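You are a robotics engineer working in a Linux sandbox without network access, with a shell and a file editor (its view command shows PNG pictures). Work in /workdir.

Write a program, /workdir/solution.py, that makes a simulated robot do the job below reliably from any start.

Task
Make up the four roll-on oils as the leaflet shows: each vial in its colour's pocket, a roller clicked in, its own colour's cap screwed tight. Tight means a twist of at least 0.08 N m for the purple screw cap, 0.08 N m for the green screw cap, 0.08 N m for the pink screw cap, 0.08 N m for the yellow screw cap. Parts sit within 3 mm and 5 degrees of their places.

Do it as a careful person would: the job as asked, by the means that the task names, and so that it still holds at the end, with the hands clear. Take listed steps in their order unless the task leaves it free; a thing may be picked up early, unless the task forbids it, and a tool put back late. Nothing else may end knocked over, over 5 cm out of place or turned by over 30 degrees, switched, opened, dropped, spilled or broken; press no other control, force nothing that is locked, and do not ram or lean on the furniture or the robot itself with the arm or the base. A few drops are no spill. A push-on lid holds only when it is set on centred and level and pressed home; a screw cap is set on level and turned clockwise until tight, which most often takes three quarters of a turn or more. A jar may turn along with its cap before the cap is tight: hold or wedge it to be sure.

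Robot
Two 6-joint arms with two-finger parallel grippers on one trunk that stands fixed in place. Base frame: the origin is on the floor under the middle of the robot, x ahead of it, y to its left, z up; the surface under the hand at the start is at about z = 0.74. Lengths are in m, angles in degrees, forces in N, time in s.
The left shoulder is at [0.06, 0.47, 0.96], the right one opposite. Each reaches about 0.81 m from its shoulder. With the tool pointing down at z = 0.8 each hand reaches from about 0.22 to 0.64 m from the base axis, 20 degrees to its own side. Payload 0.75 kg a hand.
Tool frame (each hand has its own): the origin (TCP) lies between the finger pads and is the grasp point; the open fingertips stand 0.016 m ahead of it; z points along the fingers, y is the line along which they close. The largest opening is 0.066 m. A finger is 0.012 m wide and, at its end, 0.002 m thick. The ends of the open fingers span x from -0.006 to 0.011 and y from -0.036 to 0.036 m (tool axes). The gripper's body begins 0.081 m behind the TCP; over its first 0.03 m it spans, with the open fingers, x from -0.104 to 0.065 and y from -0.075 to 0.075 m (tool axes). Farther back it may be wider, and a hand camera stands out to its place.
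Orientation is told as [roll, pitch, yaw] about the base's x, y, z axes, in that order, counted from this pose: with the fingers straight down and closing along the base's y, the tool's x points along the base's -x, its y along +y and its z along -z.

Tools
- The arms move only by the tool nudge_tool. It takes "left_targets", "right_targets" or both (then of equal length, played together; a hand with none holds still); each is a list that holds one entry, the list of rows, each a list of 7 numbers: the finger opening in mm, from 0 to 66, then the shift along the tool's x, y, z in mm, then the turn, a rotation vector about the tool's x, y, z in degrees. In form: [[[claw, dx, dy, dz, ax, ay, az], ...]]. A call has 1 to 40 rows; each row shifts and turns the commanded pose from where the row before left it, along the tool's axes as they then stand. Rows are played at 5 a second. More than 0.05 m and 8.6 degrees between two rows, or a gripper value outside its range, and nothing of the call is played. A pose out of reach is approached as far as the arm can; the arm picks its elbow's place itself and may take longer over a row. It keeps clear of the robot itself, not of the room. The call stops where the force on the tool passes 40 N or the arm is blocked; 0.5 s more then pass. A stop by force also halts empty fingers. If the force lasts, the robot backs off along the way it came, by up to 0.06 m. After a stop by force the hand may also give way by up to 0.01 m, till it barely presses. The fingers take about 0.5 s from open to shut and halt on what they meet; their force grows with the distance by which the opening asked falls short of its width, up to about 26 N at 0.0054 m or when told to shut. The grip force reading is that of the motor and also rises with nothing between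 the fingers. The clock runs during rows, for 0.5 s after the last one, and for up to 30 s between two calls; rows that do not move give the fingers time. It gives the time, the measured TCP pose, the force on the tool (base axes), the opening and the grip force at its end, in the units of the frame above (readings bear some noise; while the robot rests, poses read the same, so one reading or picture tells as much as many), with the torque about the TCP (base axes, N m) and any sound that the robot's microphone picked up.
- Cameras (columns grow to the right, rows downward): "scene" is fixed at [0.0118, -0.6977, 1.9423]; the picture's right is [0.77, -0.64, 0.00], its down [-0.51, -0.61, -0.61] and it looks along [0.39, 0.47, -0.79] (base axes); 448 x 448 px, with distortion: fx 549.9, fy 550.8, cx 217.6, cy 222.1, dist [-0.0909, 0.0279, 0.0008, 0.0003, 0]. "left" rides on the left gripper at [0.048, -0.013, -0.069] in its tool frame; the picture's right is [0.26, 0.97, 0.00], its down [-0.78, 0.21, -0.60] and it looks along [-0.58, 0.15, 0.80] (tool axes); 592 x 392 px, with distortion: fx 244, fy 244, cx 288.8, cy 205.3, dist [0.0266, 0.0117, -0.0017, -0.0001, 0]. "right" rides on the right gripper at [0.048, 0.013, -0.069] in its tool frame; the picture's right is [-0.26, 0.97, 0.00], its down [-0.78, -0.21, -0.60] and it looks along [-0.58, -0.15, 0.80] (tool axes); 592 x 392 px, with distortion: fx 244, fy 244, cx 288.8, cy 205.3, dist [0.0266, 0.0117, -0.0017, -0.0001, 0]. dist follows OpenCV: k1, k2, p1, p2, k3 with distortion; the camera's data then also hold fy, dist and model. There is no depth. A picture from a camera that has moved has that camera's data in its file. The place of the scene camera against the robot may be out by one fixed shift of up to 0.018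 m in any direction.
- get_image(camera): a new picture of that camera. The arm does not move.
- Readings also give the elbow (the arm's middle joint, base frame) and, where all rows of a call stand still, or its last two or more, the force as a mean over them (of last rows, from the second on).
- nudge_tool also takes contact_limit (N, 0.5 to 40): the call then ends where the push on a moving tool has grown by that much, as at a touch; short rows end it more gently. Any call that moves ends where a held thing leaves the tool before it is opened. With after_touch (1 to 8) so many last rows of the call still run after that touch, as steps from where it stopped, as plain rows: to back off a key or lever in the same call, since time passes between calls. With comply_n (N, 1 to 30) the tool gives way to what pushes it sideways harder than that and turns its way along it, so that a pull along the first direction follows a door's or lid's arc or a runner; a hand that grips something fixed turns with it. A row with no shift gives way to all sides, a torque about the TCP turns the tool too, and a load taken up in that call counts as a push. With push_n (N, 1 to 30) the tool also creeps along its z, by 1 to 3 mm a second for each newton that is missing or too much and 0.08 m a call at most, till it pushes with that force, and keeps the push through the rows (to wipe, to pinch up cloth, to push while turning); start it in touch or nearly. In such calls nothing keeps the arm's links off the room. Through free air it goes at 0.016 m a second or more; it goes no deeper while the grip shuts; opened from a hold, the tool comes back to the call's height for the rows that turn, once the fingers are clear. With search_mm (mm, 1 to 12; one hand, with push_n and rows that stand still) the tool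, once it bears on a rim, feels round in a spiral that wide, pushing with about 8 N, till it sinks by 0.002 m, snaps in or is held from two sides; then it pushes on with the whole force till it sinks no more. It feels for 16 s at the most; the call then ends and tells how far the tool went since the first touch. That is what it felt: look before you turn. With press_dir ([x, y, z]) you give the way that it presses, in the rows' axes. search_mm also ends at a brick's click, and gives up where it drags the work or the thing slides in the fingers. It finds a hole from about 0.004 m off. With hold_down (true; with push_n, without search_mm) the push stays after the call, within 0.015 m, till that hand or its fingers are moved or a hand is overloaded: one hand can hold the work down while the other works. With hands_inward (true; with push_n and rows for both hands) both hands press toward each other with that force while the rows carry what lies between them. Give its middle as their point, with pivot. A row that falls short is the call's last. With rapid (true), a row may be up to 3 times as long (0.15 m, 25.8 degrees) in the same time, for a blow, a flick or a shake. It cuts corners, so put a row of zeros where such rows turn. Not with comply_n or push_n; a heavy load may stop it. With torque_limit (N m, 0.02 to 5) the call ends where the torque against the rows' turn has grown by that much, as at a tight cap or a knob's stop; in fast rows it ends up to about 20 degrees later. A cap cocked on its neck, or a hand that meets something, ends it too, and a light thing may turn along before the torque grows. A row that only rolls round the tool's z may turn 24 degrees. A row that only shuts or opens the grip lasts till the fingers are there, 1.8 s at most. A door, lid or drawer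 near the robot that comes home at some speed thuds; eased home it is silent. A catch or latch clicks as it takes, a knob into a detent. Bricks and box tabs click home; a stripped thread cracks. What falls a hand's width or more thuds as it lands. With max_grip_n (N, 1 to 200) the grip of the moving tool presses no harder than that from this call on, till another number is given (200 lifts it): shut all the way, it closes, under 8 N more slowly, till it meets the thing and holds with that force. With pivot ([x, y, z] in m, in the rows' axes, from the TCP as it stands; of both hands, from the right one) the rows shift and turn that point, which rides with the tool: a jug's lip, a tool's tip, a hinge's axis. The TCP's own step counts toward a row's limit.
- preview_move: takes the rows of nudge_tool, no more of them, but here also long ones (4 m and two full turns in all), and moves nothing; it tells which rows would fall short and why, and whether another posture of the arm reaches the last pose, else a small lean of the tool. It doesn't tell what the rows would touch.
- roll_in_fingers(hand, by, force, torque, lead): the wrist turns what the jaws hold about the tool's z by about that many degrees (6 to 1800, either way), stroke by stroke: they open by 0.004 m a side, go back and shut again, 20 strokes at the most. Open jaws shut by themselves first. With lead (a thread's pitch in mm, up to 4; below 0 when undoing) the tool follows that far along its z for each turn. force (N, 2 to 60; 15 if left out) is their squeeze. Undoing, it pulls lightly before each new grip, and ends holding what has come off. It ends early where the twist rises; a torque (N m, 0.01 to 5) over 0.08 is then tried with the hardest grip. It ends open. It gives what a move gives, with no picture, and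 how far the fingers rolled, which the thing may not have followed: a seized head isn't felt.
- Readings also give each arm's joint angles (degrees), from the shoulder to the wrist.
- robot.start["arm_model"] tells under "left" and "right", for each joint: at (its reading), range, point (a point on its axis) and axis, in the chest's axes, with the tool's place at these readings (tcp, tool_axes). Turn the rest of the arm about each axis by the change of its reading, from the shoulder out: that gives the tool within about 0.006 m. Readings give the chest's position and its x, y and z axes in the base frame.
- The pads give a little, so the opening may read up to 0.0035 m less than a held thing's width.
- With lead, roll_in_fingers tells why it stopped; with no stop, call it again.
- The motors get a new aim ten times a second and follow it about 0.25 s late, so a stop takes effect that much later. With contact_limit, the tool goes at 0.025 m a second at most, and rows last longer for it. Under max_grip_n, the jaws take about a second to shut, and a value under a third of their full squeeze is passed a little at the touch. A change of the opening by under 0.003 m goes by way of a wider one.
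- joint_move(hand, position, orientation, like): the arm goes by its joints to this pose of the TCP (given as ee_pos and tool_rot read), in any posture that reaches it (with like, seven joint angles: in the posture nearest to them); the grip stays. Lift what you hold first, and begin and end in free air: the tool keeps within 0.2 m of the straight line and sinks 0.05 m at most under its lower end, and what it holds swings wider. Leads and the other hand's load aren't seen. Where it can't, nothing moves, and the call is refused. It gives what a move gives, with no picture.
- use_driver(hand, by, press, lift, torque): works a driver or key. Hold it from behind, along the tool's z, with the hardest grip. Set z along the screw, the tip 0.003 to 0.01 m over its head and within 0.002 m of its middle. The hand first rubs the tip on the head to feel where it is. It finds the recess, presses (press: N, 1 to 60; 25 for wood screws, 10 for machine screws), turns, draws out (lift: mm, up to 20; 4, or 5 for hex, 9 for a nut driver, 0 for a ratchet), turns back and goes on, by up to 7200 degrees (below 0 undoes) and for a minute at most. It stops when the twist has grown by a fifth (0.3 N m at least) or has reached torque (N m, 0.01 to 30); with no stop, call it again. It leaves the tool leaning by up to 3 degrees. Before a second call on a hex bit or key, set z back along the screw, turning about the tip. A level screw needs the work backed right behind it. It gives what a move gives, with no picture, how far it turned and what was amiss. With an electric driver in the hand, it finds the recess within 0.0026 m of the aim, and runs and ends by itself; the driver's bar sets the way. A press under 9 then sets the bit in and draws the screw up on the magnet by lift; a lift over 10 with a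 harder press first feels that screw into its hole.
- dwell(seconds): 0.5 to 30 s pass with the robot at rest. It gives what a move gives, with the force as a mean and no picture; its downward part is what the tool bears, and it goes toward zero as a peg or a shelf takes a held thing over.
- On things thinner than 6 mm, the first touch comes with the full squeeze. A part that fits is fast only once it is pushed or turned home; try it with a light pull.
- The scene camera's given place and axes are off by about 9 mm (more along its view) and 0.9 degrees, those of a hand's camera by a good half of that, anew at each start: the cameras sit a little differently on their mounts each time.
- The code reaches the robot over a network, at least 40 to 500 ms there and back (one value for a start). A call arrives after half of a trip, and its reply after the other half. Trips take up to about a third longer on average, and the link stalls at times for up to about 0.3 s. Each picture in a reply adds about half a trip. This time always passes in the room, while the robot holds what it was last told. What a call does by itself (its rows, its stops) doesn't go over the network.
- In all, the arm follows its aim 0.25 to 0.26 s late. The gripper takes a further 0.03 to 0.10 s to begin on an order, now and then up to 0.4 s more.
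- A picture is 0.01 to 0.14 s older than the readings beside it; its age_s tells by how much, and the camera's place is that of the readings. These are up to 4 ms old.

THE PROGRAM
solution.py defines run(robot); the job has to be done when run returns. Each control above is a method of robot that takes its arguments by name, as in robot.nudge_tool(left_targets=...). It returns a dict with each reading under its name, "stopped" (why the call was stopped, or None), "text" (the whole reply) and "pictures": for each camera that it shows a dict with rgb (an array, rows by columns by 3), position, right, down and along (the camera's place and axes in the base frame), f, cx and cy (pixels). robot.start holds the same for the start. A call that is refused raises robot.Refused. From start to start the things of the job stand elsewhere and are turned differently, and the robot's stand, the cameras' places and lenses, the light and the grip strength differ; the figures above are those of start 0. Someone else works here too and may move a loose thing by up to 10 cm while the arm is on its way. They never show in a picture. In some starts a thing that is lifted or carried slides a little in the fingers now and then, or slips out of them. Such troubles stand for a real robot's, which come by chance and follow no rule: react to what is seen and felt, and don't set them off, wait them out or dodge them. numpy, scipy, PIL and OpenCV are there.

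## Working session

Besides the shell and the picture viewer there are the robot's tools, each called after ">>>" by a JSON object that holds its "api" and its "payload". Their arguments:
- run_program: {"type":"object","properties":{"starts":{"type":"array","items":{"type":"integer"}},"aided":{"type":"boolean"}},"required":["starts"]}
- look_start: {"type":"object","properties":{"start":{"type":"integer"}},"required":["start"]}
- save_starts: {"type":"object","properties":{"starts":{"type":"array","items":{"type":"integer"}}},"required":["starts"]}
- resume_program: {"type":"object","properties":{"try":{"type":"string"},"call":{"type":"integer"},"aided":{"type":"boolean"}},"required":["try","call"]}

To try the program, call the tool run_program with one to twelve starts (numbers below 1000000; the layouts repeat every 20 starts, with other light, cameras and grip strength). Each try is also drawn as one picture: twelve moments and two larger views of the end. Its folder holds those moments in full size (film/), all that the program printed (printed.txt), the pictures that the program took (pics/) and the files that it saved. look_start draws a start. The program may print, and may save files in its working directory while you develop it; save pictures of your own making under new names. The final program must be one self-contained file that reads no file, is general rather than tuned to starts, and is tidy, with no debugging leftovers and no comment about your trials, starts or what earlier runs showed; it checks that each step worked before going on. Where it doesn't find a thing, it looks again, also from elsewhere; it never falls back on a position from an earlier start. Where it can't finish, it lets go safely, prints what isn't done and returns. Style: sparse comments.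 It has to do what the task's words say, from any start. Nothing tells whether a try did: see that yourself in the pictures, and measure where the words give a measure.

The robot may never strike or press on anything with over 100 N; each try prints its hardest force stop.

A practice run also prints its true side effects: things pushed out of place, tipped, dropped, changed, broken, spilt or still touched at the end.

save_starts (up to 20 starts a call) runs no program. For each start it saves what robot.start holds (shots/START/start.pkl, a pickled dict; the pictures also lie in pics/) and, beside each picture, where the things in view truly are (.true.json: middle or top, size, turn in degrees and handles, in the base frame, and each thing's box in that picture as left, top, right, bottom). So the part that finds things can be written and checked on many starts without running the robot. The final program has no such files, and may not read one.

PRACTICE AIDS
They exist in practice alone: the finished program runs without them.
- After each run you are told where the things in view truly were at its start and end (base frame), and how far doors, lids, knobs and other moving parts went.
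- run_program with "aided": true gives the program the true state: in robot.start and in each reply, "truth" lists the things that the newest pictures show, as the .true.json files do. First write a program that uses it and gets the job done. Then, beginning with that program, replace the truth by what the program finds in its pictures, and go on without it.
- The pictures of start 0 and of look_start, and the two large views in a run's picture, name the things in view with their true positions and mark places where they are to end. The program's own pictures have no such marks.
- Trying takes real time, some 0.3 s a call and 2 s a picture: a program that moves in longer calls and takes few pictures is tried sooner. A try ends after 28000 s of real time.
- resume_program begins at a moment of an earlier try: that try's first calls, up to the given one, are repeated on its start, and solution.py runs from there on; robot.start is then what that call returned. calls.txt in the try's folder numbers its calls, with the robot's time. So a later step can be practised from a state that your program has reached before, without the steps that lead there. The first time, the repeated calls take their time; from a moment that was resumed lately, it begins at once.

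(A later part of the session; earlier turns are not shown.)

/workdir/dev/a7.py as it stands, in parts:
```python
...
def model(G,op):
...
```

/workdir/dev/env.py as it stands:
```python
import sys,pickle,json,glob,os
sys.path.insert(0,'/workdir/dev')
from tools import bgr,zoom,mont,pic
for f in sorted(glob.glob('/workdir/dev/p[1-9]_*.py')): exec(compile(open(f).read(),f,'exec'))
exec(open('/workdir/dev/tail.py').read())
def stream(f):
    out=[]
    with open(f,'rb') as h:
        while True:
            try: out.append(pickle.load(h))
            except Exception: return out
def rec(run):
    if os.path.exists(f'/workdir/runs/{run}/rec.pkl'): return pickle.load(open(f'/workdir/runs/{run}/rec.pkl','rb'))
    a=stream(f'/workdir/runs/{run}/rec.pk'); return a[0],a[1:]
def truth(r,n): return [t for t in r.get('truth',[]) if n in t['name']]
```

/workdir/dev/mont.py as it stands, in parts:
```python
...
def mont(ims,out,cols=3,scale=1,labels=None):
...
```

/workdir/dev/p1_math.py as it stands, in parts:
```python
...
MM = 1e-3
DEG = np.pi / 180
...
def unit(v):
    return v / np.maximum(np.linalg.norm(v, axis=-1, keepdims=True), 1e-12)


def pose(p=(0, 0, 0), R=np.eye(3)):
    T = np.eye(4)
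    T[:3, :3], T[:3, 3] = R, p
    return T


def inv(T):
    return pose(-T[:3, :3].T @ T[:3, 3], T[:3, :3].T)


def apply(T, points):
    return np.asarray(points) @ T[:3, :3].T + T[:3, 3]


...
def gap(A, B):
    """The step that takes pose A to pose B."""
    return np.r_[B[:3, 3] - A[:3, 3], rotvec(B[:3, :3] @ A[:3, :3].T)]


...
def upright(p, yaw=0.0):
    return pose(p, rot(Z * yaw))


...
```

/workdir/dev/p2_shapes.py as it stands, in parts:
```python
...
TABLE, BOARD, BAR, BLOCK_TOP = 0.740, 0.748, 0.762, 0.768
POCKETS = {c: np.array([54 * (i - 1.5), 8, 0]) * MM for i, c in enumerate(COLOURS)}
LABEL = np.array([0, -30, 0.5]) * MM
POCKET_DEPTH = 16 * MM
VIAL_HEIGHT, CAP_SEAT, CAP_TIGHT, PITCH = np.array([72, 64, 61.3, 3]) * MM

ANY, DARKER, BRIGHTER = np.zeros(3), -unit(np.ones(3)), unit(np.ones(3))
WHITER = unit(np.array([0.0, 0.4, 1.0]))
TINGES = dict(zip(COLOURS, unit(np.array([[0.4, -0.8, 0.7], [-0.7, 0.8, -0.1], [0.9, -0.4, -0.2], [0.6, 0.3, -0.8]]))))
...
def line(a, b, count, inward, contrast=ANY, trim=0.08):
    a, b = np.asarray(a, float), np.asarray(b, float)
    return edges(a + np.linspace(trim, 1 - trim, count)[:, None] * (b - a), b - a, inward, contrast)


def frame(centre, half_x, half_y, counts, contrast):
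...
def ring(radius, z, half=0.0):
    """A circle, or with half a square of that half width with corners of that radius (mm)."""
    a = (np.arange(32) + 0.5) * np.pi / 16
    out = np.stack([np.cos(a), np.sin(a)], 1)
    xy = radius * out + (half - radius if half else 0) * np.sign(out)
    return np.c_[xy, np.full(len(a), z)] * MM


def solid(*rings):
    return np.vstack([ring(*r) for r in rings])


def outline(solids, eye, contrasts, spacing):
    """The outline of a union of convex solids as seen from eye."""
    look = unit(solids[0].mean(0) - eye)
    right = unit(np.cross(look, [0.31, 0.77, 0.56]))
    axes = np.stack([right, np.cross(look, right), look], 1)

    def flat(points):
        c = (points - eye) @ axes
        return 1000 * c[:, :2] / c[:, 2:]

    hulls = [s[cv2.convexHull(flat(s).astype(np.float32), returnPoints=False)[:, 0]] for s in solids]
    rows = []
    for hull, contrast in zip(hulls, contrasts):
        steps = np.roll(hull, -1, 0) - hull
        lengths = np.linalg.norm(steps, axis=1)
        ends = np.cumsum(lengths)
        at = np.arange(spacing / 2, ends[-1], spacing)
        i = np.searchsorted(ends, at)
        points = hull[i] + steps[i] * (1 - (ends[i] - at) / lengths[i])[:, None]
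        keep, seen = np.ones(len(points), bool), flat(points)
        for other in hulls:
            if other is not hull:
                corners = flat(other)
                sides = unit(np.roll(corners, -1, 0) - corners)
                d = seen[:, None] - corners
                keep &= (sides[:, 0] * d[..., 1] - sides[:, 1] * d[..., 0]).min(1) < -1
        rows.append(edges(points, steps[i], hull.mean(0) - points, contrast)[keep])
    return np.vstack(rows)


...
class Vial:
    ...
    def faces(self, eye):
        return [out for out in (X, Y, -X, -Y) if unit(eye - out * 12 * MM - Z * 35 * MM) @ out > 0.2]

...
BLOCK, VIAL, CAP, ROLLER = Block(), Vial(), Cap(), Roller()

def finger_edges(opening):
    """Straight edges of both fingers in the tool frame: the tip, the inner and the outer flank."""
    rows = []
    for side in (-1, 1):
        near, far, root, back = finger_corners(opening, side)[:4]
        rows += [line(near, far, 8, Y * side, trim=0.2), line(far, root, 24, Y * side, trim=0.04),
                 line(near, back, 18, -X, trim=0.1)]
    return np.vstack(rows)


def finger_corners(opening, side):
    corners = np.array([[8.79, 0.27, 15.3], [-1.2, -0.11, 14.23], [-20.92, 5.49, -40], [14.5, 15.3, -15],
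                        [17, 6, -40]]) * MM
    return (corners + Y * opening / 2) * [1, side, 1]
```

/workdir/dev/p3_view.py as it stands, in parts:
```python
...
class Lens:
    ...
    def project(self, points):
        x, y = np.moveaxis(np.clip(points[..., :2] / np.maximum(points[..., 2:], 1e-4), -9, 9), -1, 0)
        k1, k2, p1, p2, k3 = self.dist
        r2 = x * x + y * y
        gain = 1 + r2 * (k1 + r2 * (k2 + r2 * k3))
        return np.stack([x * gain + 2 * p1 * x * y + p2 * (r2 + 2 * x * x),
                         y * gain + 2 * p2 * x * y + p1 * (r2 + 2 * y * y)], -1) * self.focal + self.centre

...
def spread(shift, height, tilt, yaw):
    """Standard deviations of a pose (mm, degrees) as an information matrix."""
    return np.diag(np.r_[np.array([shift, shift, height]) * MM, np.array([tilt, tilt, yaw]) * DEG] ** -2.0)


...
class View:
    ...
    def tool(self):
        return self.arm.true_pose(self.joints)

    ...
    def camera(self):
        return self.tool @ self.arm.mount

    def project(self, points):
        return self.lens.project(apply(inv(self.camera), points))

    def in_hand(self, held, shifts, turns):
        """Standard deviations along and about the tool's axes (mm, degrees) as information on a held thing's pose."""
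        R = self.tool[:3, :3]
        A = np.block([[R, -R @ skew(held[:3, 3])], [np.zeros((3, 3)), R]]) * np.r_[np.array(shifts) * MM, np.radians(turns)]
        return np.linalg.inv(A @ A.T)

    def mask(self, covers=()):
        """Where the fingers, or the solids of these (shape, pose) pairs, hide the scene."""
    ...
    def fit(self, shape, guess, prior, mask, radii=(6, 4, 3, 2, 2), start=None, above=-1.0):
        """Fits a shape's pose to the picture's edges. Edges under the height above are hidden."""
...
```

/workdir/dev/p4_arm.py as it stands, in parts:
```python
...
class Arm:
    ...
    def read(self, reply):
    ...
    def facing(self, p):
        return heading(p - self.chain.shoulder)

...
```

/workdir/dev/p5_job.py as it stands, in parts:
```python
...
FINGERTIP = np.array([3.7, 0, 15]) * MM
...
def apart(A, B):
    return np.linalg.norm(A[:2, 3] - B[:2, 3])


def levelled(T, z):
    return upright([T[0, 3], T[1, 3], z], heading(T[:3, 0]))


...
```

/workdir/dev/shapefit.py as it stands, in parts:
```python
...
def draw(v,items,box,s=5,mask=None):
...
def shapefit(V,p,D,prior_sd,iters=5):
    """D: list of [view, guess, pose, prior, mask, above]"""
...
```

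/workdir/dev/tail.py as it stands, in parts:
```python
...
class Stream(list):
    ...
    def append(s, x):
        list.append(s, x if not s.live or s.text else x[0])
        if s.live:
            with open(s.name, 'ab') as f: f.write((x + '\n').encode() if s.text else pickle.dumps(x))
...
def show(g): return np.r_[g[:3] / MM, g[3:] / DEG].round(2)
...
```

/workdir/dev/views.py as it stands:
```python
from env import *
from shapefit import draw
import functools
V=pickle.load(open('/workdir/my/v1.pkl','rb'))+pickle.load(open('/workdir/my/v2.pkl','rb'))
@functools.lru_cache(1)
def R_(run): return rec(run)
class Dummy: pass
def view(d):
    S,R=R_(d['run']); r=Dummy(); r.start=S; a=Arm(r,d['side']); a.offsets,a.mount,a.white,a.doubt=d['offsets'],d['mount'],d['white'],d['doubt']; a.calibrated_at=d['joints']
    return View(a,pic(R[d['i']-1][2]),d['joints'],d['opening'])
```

View /workdir/my/a.png

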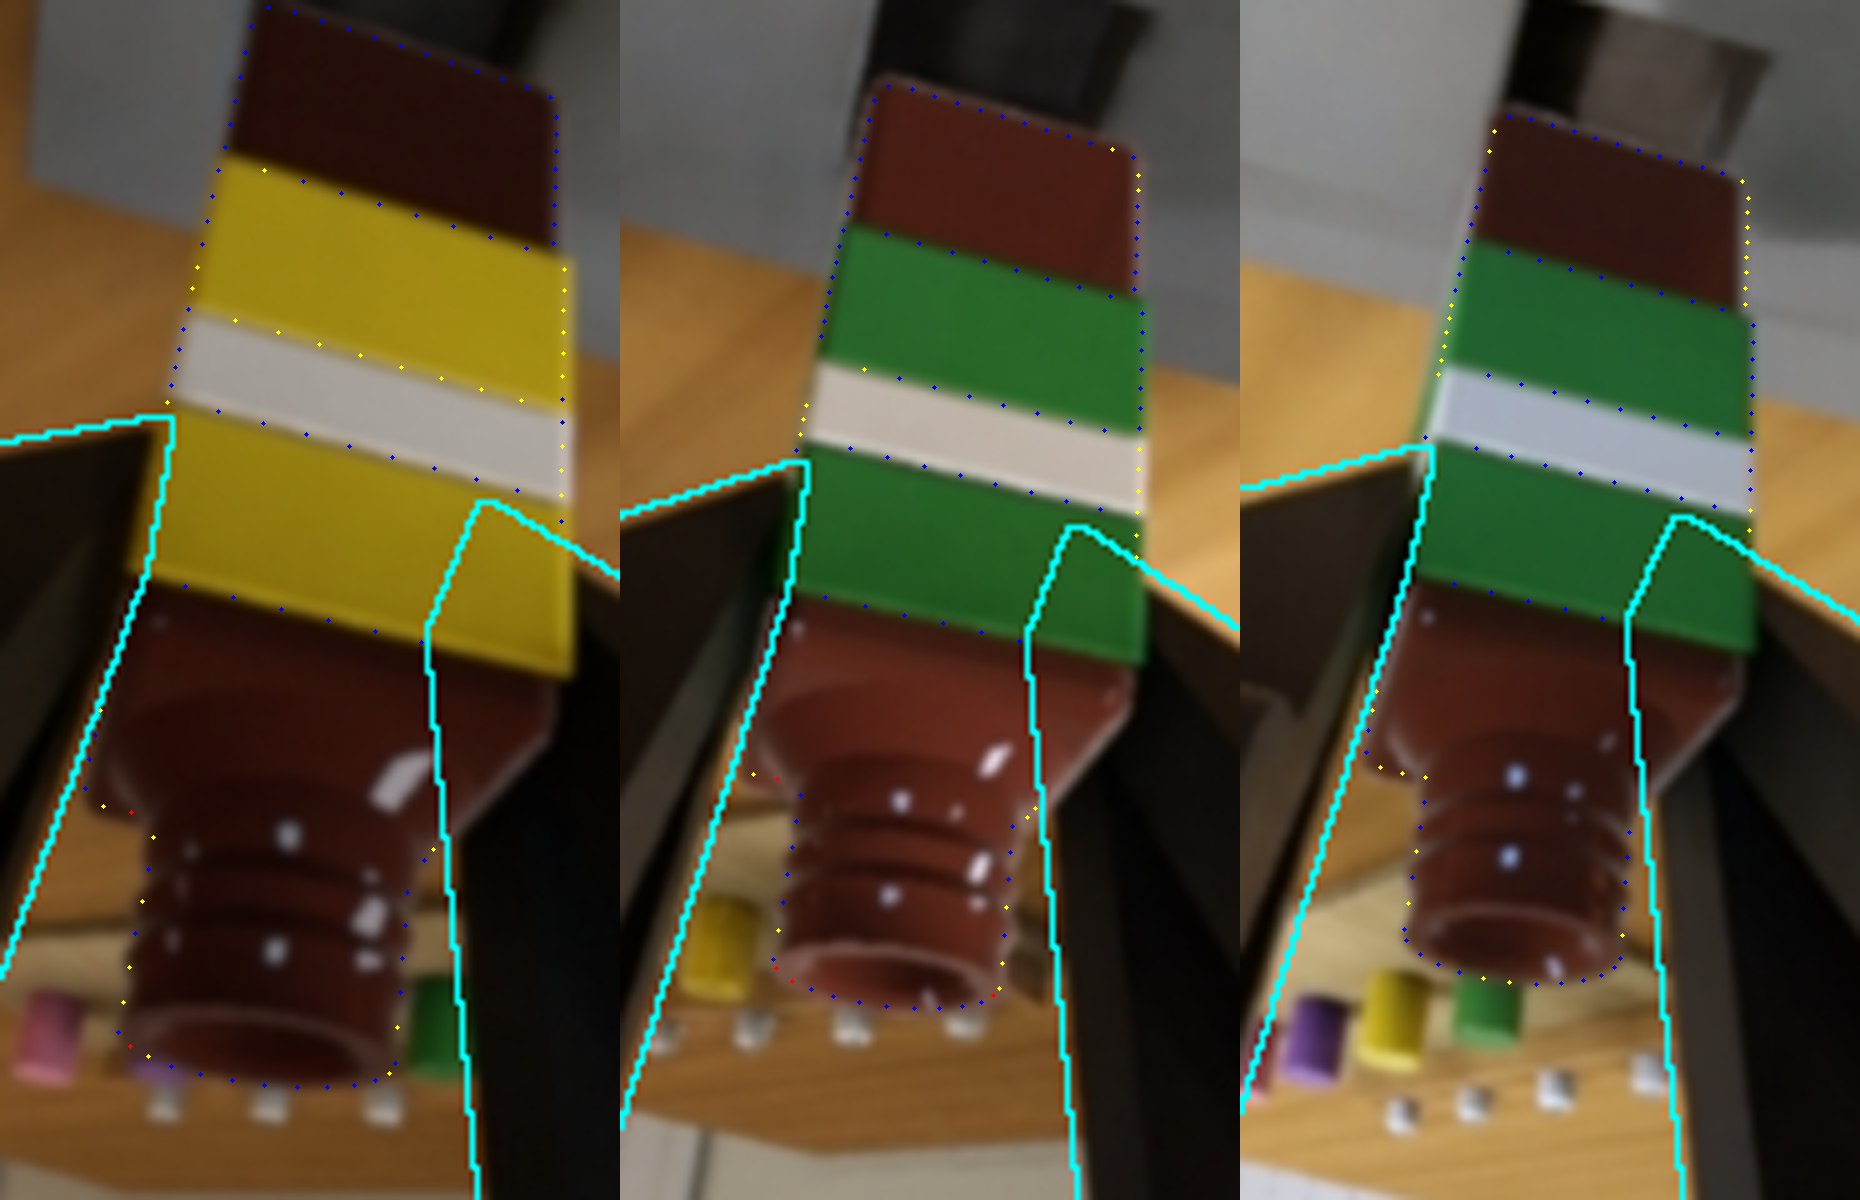

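```bash
cd /workdir/dev && cat > g4.py <<'E'
from views import *
from shapefit import shapefit
class PV(Vial):
    def __init__(s,p,sp=2):
        s.sp=sp; s.lab,s.z1,s.z2,s.z3,s.z4,top,shr,nz,nr,tz,tr,fz,bh,br=p
        s.solids=[solid((br,fz,bh),(br,top,bh)),solid((0.1,s.z1,s.lab),(0.1,s.z4,s.lab)),solid((shr,top),(nr,nz)),solid((nr,nz),(nr,tz-3),(tr,tz))]
    def edges(s,eye):
        rows=[outline(s.solids,eye,(DARKER,ANY,DARKER,DARKER),s.sp*MM)]
        for out in s.faces(eye):
            half=np.cross(Z,out)*11*MM
            for z,up,c in ((s.z1,1,BRIGHTER),(s.z2,1,WHITER),(s.z3,-1,WHITER),(s.z4,-1,BRIGHTER)):
                m=(out*s.lab+Z*z)*MM; rows.append(line(m-half,m+half,int(16/s.sp),Z*up,c))
        return np.vstack(rows)
D=[]; k=0; H=[]; B=[]
for d in V:
    if d['title']=='seated':
        v=view(d); T=d['items'][0][1]
        seat=min((d['block']@pose(p-Z*POCKET_DEPTH) for p in POCKETS.values()),key=lambda s:apart(s,T))
        D.append([v,seat,seat,spread(0.2,0.1,0.2,1),v.mask(),BLOCK_TOP+MM])
    elif d['title']=='held' and d['side']=='left' and d['run']!='030_start41' and d['items'][0][1][2,3]>.76:
        k+=1
        if k%3==0:
            v=view(d); T=d['items'][0][1]; H.append([v,T,T,v.in_hand(inv(v.tool)@T,(4,1,4),(2,10,2)),v.mask(),-1])
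    elif d['title'].startswith('vial'):
        v=view(d); T=d['items'][0][1]
        if np.linalg.norm(v.camera[:3,3]-T[:3,3])<.16: B.append([v,T,T,spread(5,3,.5,3),v.mask(),-1])
print(len(D),len(H),len(B))
p=np.array([12.3,19.2,33,40.2,52.4,54,11.5,58.4,7.5,72,7.3,1.2,11.8,2])
p=shapefit(PV,p,D+H+B,np.ones(len(p))*.7,4)
for name,sh in (('old',VIAL),('new',PV(p))):
    g=np.array([show(gap(d[1],d[0].fit(sh,d[1],spread(3,5,2,3),d[4],above=d[5]).pose)) for d in D]); print(name,g.mean(0),g.std(0))
for L in (H,B):
    out=[]
    for v,T,_,pr,m,_ in L:
        a,b=(v.fit(sh,T,pr,m,(4,3,2,2)) for sh in (VIAL,PV(p)))
        out.append(np.r_[a.share,b.share,show(gap(inv(v.tool)@a.pose,inv(v.tool)@b.pose)),(inv(v.tool)@apply(b.pose,Z*.04).tolist().__add__([1]))[1]*1000] if 0 else np.r_[a.share,b.share,show(gap(inv(v.tool)@a.pose,inv(v.tool)@b.pose))])
    print(np.mean(out,0),np.min(out,0)[:2])
E
python3 g4.py
```

```text
17 21 14
[12.21 19.22 33.12 40.28 52.41 54.3  11.5  58.4   7.52 72.16  7.33  1.52 11.75  2.06]
[12.16 19.23 33.16 40.32 52.43 54.54 11.5  58.4   7.53 72.22  7.35  1.63 11.74  2.11]
[12.13 19.23 33.16 40.31 52.41 54.7  11.5  58.4   7.54 72.22  7.37  1.69 11.73  2.14]
[12.11 19.25 33.19 40.34 52.43 54.83 11.5  58.4   7.54 72.23  7.39  1.72 11.7   2.1 ]
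old [ 1.63 -1.45 -1.47  0.29 -0.55  0.18] [0.51 0.29 0.49 0.26 0.32 0.38]
new [ 0.51  0.07 -0.15  0.21 -0.42  0.6 ] [0.39 0.29 0.35 0.27 0.26 0.41]
[ 0.75  0.82  1.28 -0.3  -0.85 -0.09 -0.04 -0.15] [0.63 0.7 ]
[ 0.95  0.96  1.27 -0.22 -1.25 -0.17  0.18 -0.38] [0.9  0.94]
```

```bash
cd /workdir && cp -r dev /tmp/dev_v030 && python3 - <<'E'
s=open('dev/p2_shapes.py').read()
s=s.replace("VIAL_HEIGHT, CAP_SEAT, CAP_TIGHT, PITCH = np.array([72, 64, 61.3, 3]) * MM","VIAL_HEIGHT, CAP_LOOSE, CAP_TIGHT, PITCH = np.array([72, 67.3, 61.3, 3]) * MM")
a=s.index("def outline(solids"); b=s.index("def finger_edges")
s=s[:a]+'''class Sight:
    """Convex solids as seen from eye, in thousandths of a radian."""

    def __init__(self, eye, target):
        look = unit(target - eye)
        right = unit(np.cross(look, [0.31, 0.77, 0.56]))
        self.eye, self.axes = eye, np.stack([right, np.cross(look, right), look], 1)

    def flat(self, points):
        local = (points - self.eye) @ self.axes
        return 1000 * local[:, :2] / np.maximum(local[:, 2:], 1e-4)

    def hull(self, points):
        return points[cv2.convexHull(self.flat(points).astype(np.float32), returnPoints=False)[:, 0]]

    def beside(self, points, hull, margin):
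        corners = self.flat(hull)
        sides = unit(np.roll(corners, -1, 0) - corners)
        d = self.flat(points)[:, None] - corners
        return (sides[:, 0] * d[..., 1] - sides[:, 1] * d[..., 0]).min(1) < -margin


def outline(solids, eye, contrasts, spacing):
    """The outline of a union of convex solids."""
    sight = Sight(eye, solids[0].mean(0))
    hulls = [sight.hull(s) for s in solids]
    rows = []
    for hull, contrast in zip(hulls, contrasts):
        steps = np.roll(hull, -1, 0) - hull
        lengths = np.linalg.norm(steps, axis=1)
        ends = np.cumsum(lengths)
        at = np.arange(spacing / 2, ends[-1], spacing)
        i = np.searchsorted(ends, at)
        points = hull[i] + steps[i] * (1 - (ends[i] - at) / lengths[i])[:, None]
        keep = np.ones(len(points), bool)
        for other in hulls:
            if other is not hull:
                keep &= sight.beside(points, other, 1)
        rows.append(edges(points, steps[i], hull.mean(0) - points, contrast)[keep])
    return np.vstack(rows)


class Block:
    """The block with the parts in it. Origin in the middle of the top, x to the yellow pocket, labels at -y."""
    size = 22 * MM
    corners = np.array([[x, y, 0] for x in (-112, 112) for y in (-36, 36)]) * MM
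    bare = np.vstack(
        [frame(np.zeros(3), 112 * MM, 36 * MM, (30, 10), ANY)]
        + [frame(p - Z * 1.2 * MM, 12.5 * MM, 12.5 * MM, (7, 7), DARKER) for p in POCKETS.values()]
        + [frame(p + LABEL, 24.5 * MM, 9 * MM, (10, 5), TINGES[c]) for c, p in POCKETS.items()])

    def __init__(self, parts, eye):
        self.model = self.bare
        for shape, p in sorted(parts, key=lambda part: (-np.linalg.norm((part[1] - eye)[:2]), part[1][2])):
            sight = Sight(eye, p)
            for points in shape.solids:
                self.model = self.model[sight.beside(self.model[:, :3], sight.hull(points + p), 6)]
            own = shape.edges(eye - p)[::2]
            own = own[own[:, 2] > max(0, MM - p[2]) - 1e-6]
            self.model = np.vstack([self.model, own + np.r_[p, np.zeros(9)]])

    def edges(self, eye):
        return self.model


class Vial:
    """Origin in the middle of the foot, the faces square to x and y. The glass has a bright rim, left out here."""
    name, floor, area, yaws = "vial", BOARD, (0.575, 0.25), np.radians([0, 30, 60])
    size, radius, middle, front, height = np.array([6, 13, 38, 10, 72]) * MM
    grip_height, width, opening = np.array([36, 24, 40]) * MM
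    grip_point, tilt, turns = np.array([3, 0, 8]) * MM, 25 * DEG, np.radians([0, 90, -90])
    solids = [solid((2.1, 1.7, 11.7), (2.1, 54.8, 11.7)), solid((0.1, 19.25, 12.12), (0.1, 52.4, 12.12)),
              solid((11.5, 54.8), (7.55, 58.4)), solid((7.55, 58.4), (7.45, 72.2))]

    def faces(self, eye):
        return [out for out in (X, Y, -X, -Y) if unit(eye - out * 12 * MM - Z * 35 * MM) @ out > 0.2]

    def edges(self, eye):
        rows = [outline(self.solids, eye, (DARKER, ANY, DARKER, DARKER), 2 * MM)]
        for out in self.faces(eye):
            half = np.cross(Z, out) * 11 * MM
            for z, up, contrast in ((19.25, 1, BRIGHTER), (33.2, 1, WHITER), (40.35, -1, WHITER), (52.4, -1, BRIGHTER)):
                middle = (out * 12.12 + Z * z) * MM
                rows.append(line(middle - half, middle + half, 8, Z * up, contrast))
        return np.vstack(rows)

    def swatches(self, eye):
        """Points that have its colour, and points that show the light on it."""
        return [np.array([out * 12.12 + np.cross(Z, out) * a + Z * z for out in self.faces(eye)
                          for a in (-7, -2, 2, 7) for z in heights]).reshape(-1, 3) * MM
                for heights in ((24, 28, 45, 48), (36, 37.5))]


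class Cap:
    """Origin in the middle of the rim."""
    name, floor, area, yaws = "cap", BOARD, (0.54, -0.39), [0.0]
    size, radius, middle, front, height = np.array([7, 11.4, 18, 0, 30]) * MM
    grip_height, width, opening = np.array([21, 22.8, 40]) * MM
    grip_point, tilt, turns = np.zeros(3), 0.0, np.radians([0, 25, -25, 50, -50, 75, -75])
    solids = [solid((11.4, 0), (11.4, 28.8), (10.35, 29.8))]

    def edges(self, eye):
        return outline(self.solids, eye, (ANY,), 1.5 * MM)

    def swatches(self, eye):
        return solid((7, 8), (7, 22)), ring(24, 0)


class Roller:
    """Origin in the middle of the flange's underside, the plug below it."""
    name, floor, area, yaws = "roller", BAR, (0.6, -0.39), [0.0]
    size, radius, middle, front, height = np.array([4, 7.6, 8, 0, 14]) * MM
    grip_height, width, opening = np.array([1.5, 14.5, 32]) * MM
    grip_point, tilt, turns = FINGERTIP, 10 * DEG, np.radians([0, 30, -30])
    solids = [solid((7.6, 0), (7.6, 1.3)), solid((7, 1.3), (7, 10), (5.3, 11.7), (3.2, 13), (1.2, 13.9)),
              solid((4.83, -0.1), (4.83, -8), (4.4, -9))]
    ball = ring(4.6, 12)

    def edges(self, eye):
        ball = edges(self.ball, np.cross(Z, self.ball), -self.ball * [1, 1, 0], DARKER)
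        return np.vstack([outline(self.solids, eye, (WHITER, WHITER, WHITER), 1 * MM),
                          ball[self.ball @ (eye * [1, 1, 0]) > 0]])


VIAL, CAP, ROLLER = Vial(), Cap(), Roller()


'''+s[b:]
s=s.replace("POCKET_DEPTH = 16 * MM\n","POCKET_DEPTH = 16 * MM\nFINGERTIP = np.array([3.7, 0, 15]) * MM\n")
s=s.rstrip('\n')+'''


def hand_points(opening):
    """Points on the outside of the fingers and under the camera, in the tool frame."""
    flanks = [np.linspace([tip, 2, 15], [root, 28, -45], 11) * MM + Y * opening / 2 for tip, root in ((9, 20), (-1, -22))]
    camera = np.array(list(itertools.product((35, 65), (-35, 0, 35), (-60, -80)))) * MM
    return np.vstack([*flanks, *(flank * [1, -1, 1] for flank in flanks), camera])


'''
open('dev/p2_shapes.py','w').write(s)
E
cd dev; cat > g6.py <<'E'
from views import *
from shapefit import shapefit
class PR(Roller):
    def __init__(s,p,sp=1):
        s.sp=sp; pr,pz,pt,br,bz,fr,hr,hz,tz=p
        s.solids=[solid((fr,0),(fr,1.3)),solid((hr,1.3),(hr,hz),(5.3,hz+1.7),(3.2,tz-.9),(1.2,tz)),solid((pr,-.1),(pr,pz+1),(pt,pz))]
        a=np.linspace(0,2*np.pi,int(32/sp),endpoint=False); s.ball=np.c_[br*np.cos(a),br*np.sin(a),a*0+bz]*MM
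    def edges(s,eye):
        ball = edges(s.ball, np.cross(Z, s.ball), -s.ball * [1, 1, 0], DARKER)
        return np.vstack([outline(s.solids, eye, (WHITER, WHITER, WHITER), s.sp * MM), ball[s.ball @ (eye * [1, 1, 0]) > 0]])
# geometry-based held poses
H=[];W=[]
last=None
for d in V:
    if d['title']=='white' and d['items']:
        v=view(d); T=max((T for _,T in d['items']),key=lambda T:T[1,3])
        dist=np.linalg.norm(apply(inv(v.tool),T[:3,3]))
        if dist<0.022:
            floor=apply(v.tool,finger_corners(v.opening,1)[0])[2]
            T=v.fit(ROLLER,levelled(T,floor),spread(10,.7,.3,1),v.mask(),(2,2),T,floor-.1*MM).pose
            last=inv(v.tool)@upright(np.r_[T[:2,3],floor],v.arm.facing(T[:3,3])); last[1,3]=0
        W.append([v,T,T,spread(5,2,.5,1),v.mask(),T[2,3]-.3*MM,dist])
    if d['title']=='held' and 0.011<d['opening']<0.016:
        v=view(d); T=v.tool@last; H.append([v,T,T,v.in_hand(last,(.7,.4,.7),(1.5,1.5,1)),v.mask(),-1])
print(len(H),len(W))
p=np.array([4.83,-9,4.4,4.6,12,7.6,7,10,13.9])
p=shapefit(PR,p,H[::2]+[w[:6] for w in W if w[6]<.05][::2],np.ones(len(p))*.5,4)
for name,sh in (('old',ROLLER),('new',PR(p))):
    g=[]
    for v,T,_,pr,m,_ in H:
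        f=v.fit(sh,T,pr,m,(3,2,2)); g.append(np.r_[f.hits,f.share,show(gap(inv(v.tool)@T,inv(v.tool)@f.pose))])
    print(name,np.mean(g,0),np.std(g,0),np.min(g,0)[:2])
    g=[(lambda f:(f.hits,f.share))(v.fit(sh,T,pr,m,(3,2,2),above=ab)) for v,T,_,pr,m,ab,_ in W]; print(np.mean(g,0),np.min(g,0))
ims=[]
for v,T,_,pr,m,_ in H[::6]:
    f=v.fit(PR(p),T,pr,m,(3,2,2)); c=v.project(apply(T,Z*.004)); ims.append(draw(v,[(PR(p),f.pose)],(c[0]-32,c[1]-38,c[0]+32,c[1]+38),5,m))
mont(ims,'/workdir/my/a.png',6,1,['']*len(ims))
E
python3 g6.py
```

```text
64 64
[ 4.92 -8.82  4.46  4.37 11.45  7.66  7.03  9.81 13.9 ]
[ 4.98 -8.8   4.5   4.28 11.14  7.7   7.06  9.69 13.9 ]
[ 4.99 -8.78  4.5   4.21 10.93  7.71  7.06  9.67 13.9 ]
[ 4.99 -8.81  4.49  4.16 10.77  7.72  7.06  9.66 13.9 ]
old [36.05  0.71  0.39 -0.02  0.2  -0.71 -0.08  0.  ] [6.32 0.12 0.29 0.18 0.48 0.57 1.11 0.07] [15.    0.29]
[52.89  0.89] [34.   0.6]
new [38.98  0.76  0.41  0.01  0.09 -0.44 -0.2  -0.01] [5.64 0.1  0.3  0.15 0.47 0.53 0.71 0.05] [16.    0.33]
[52.78  0.9 ] [40.   0.7]
```

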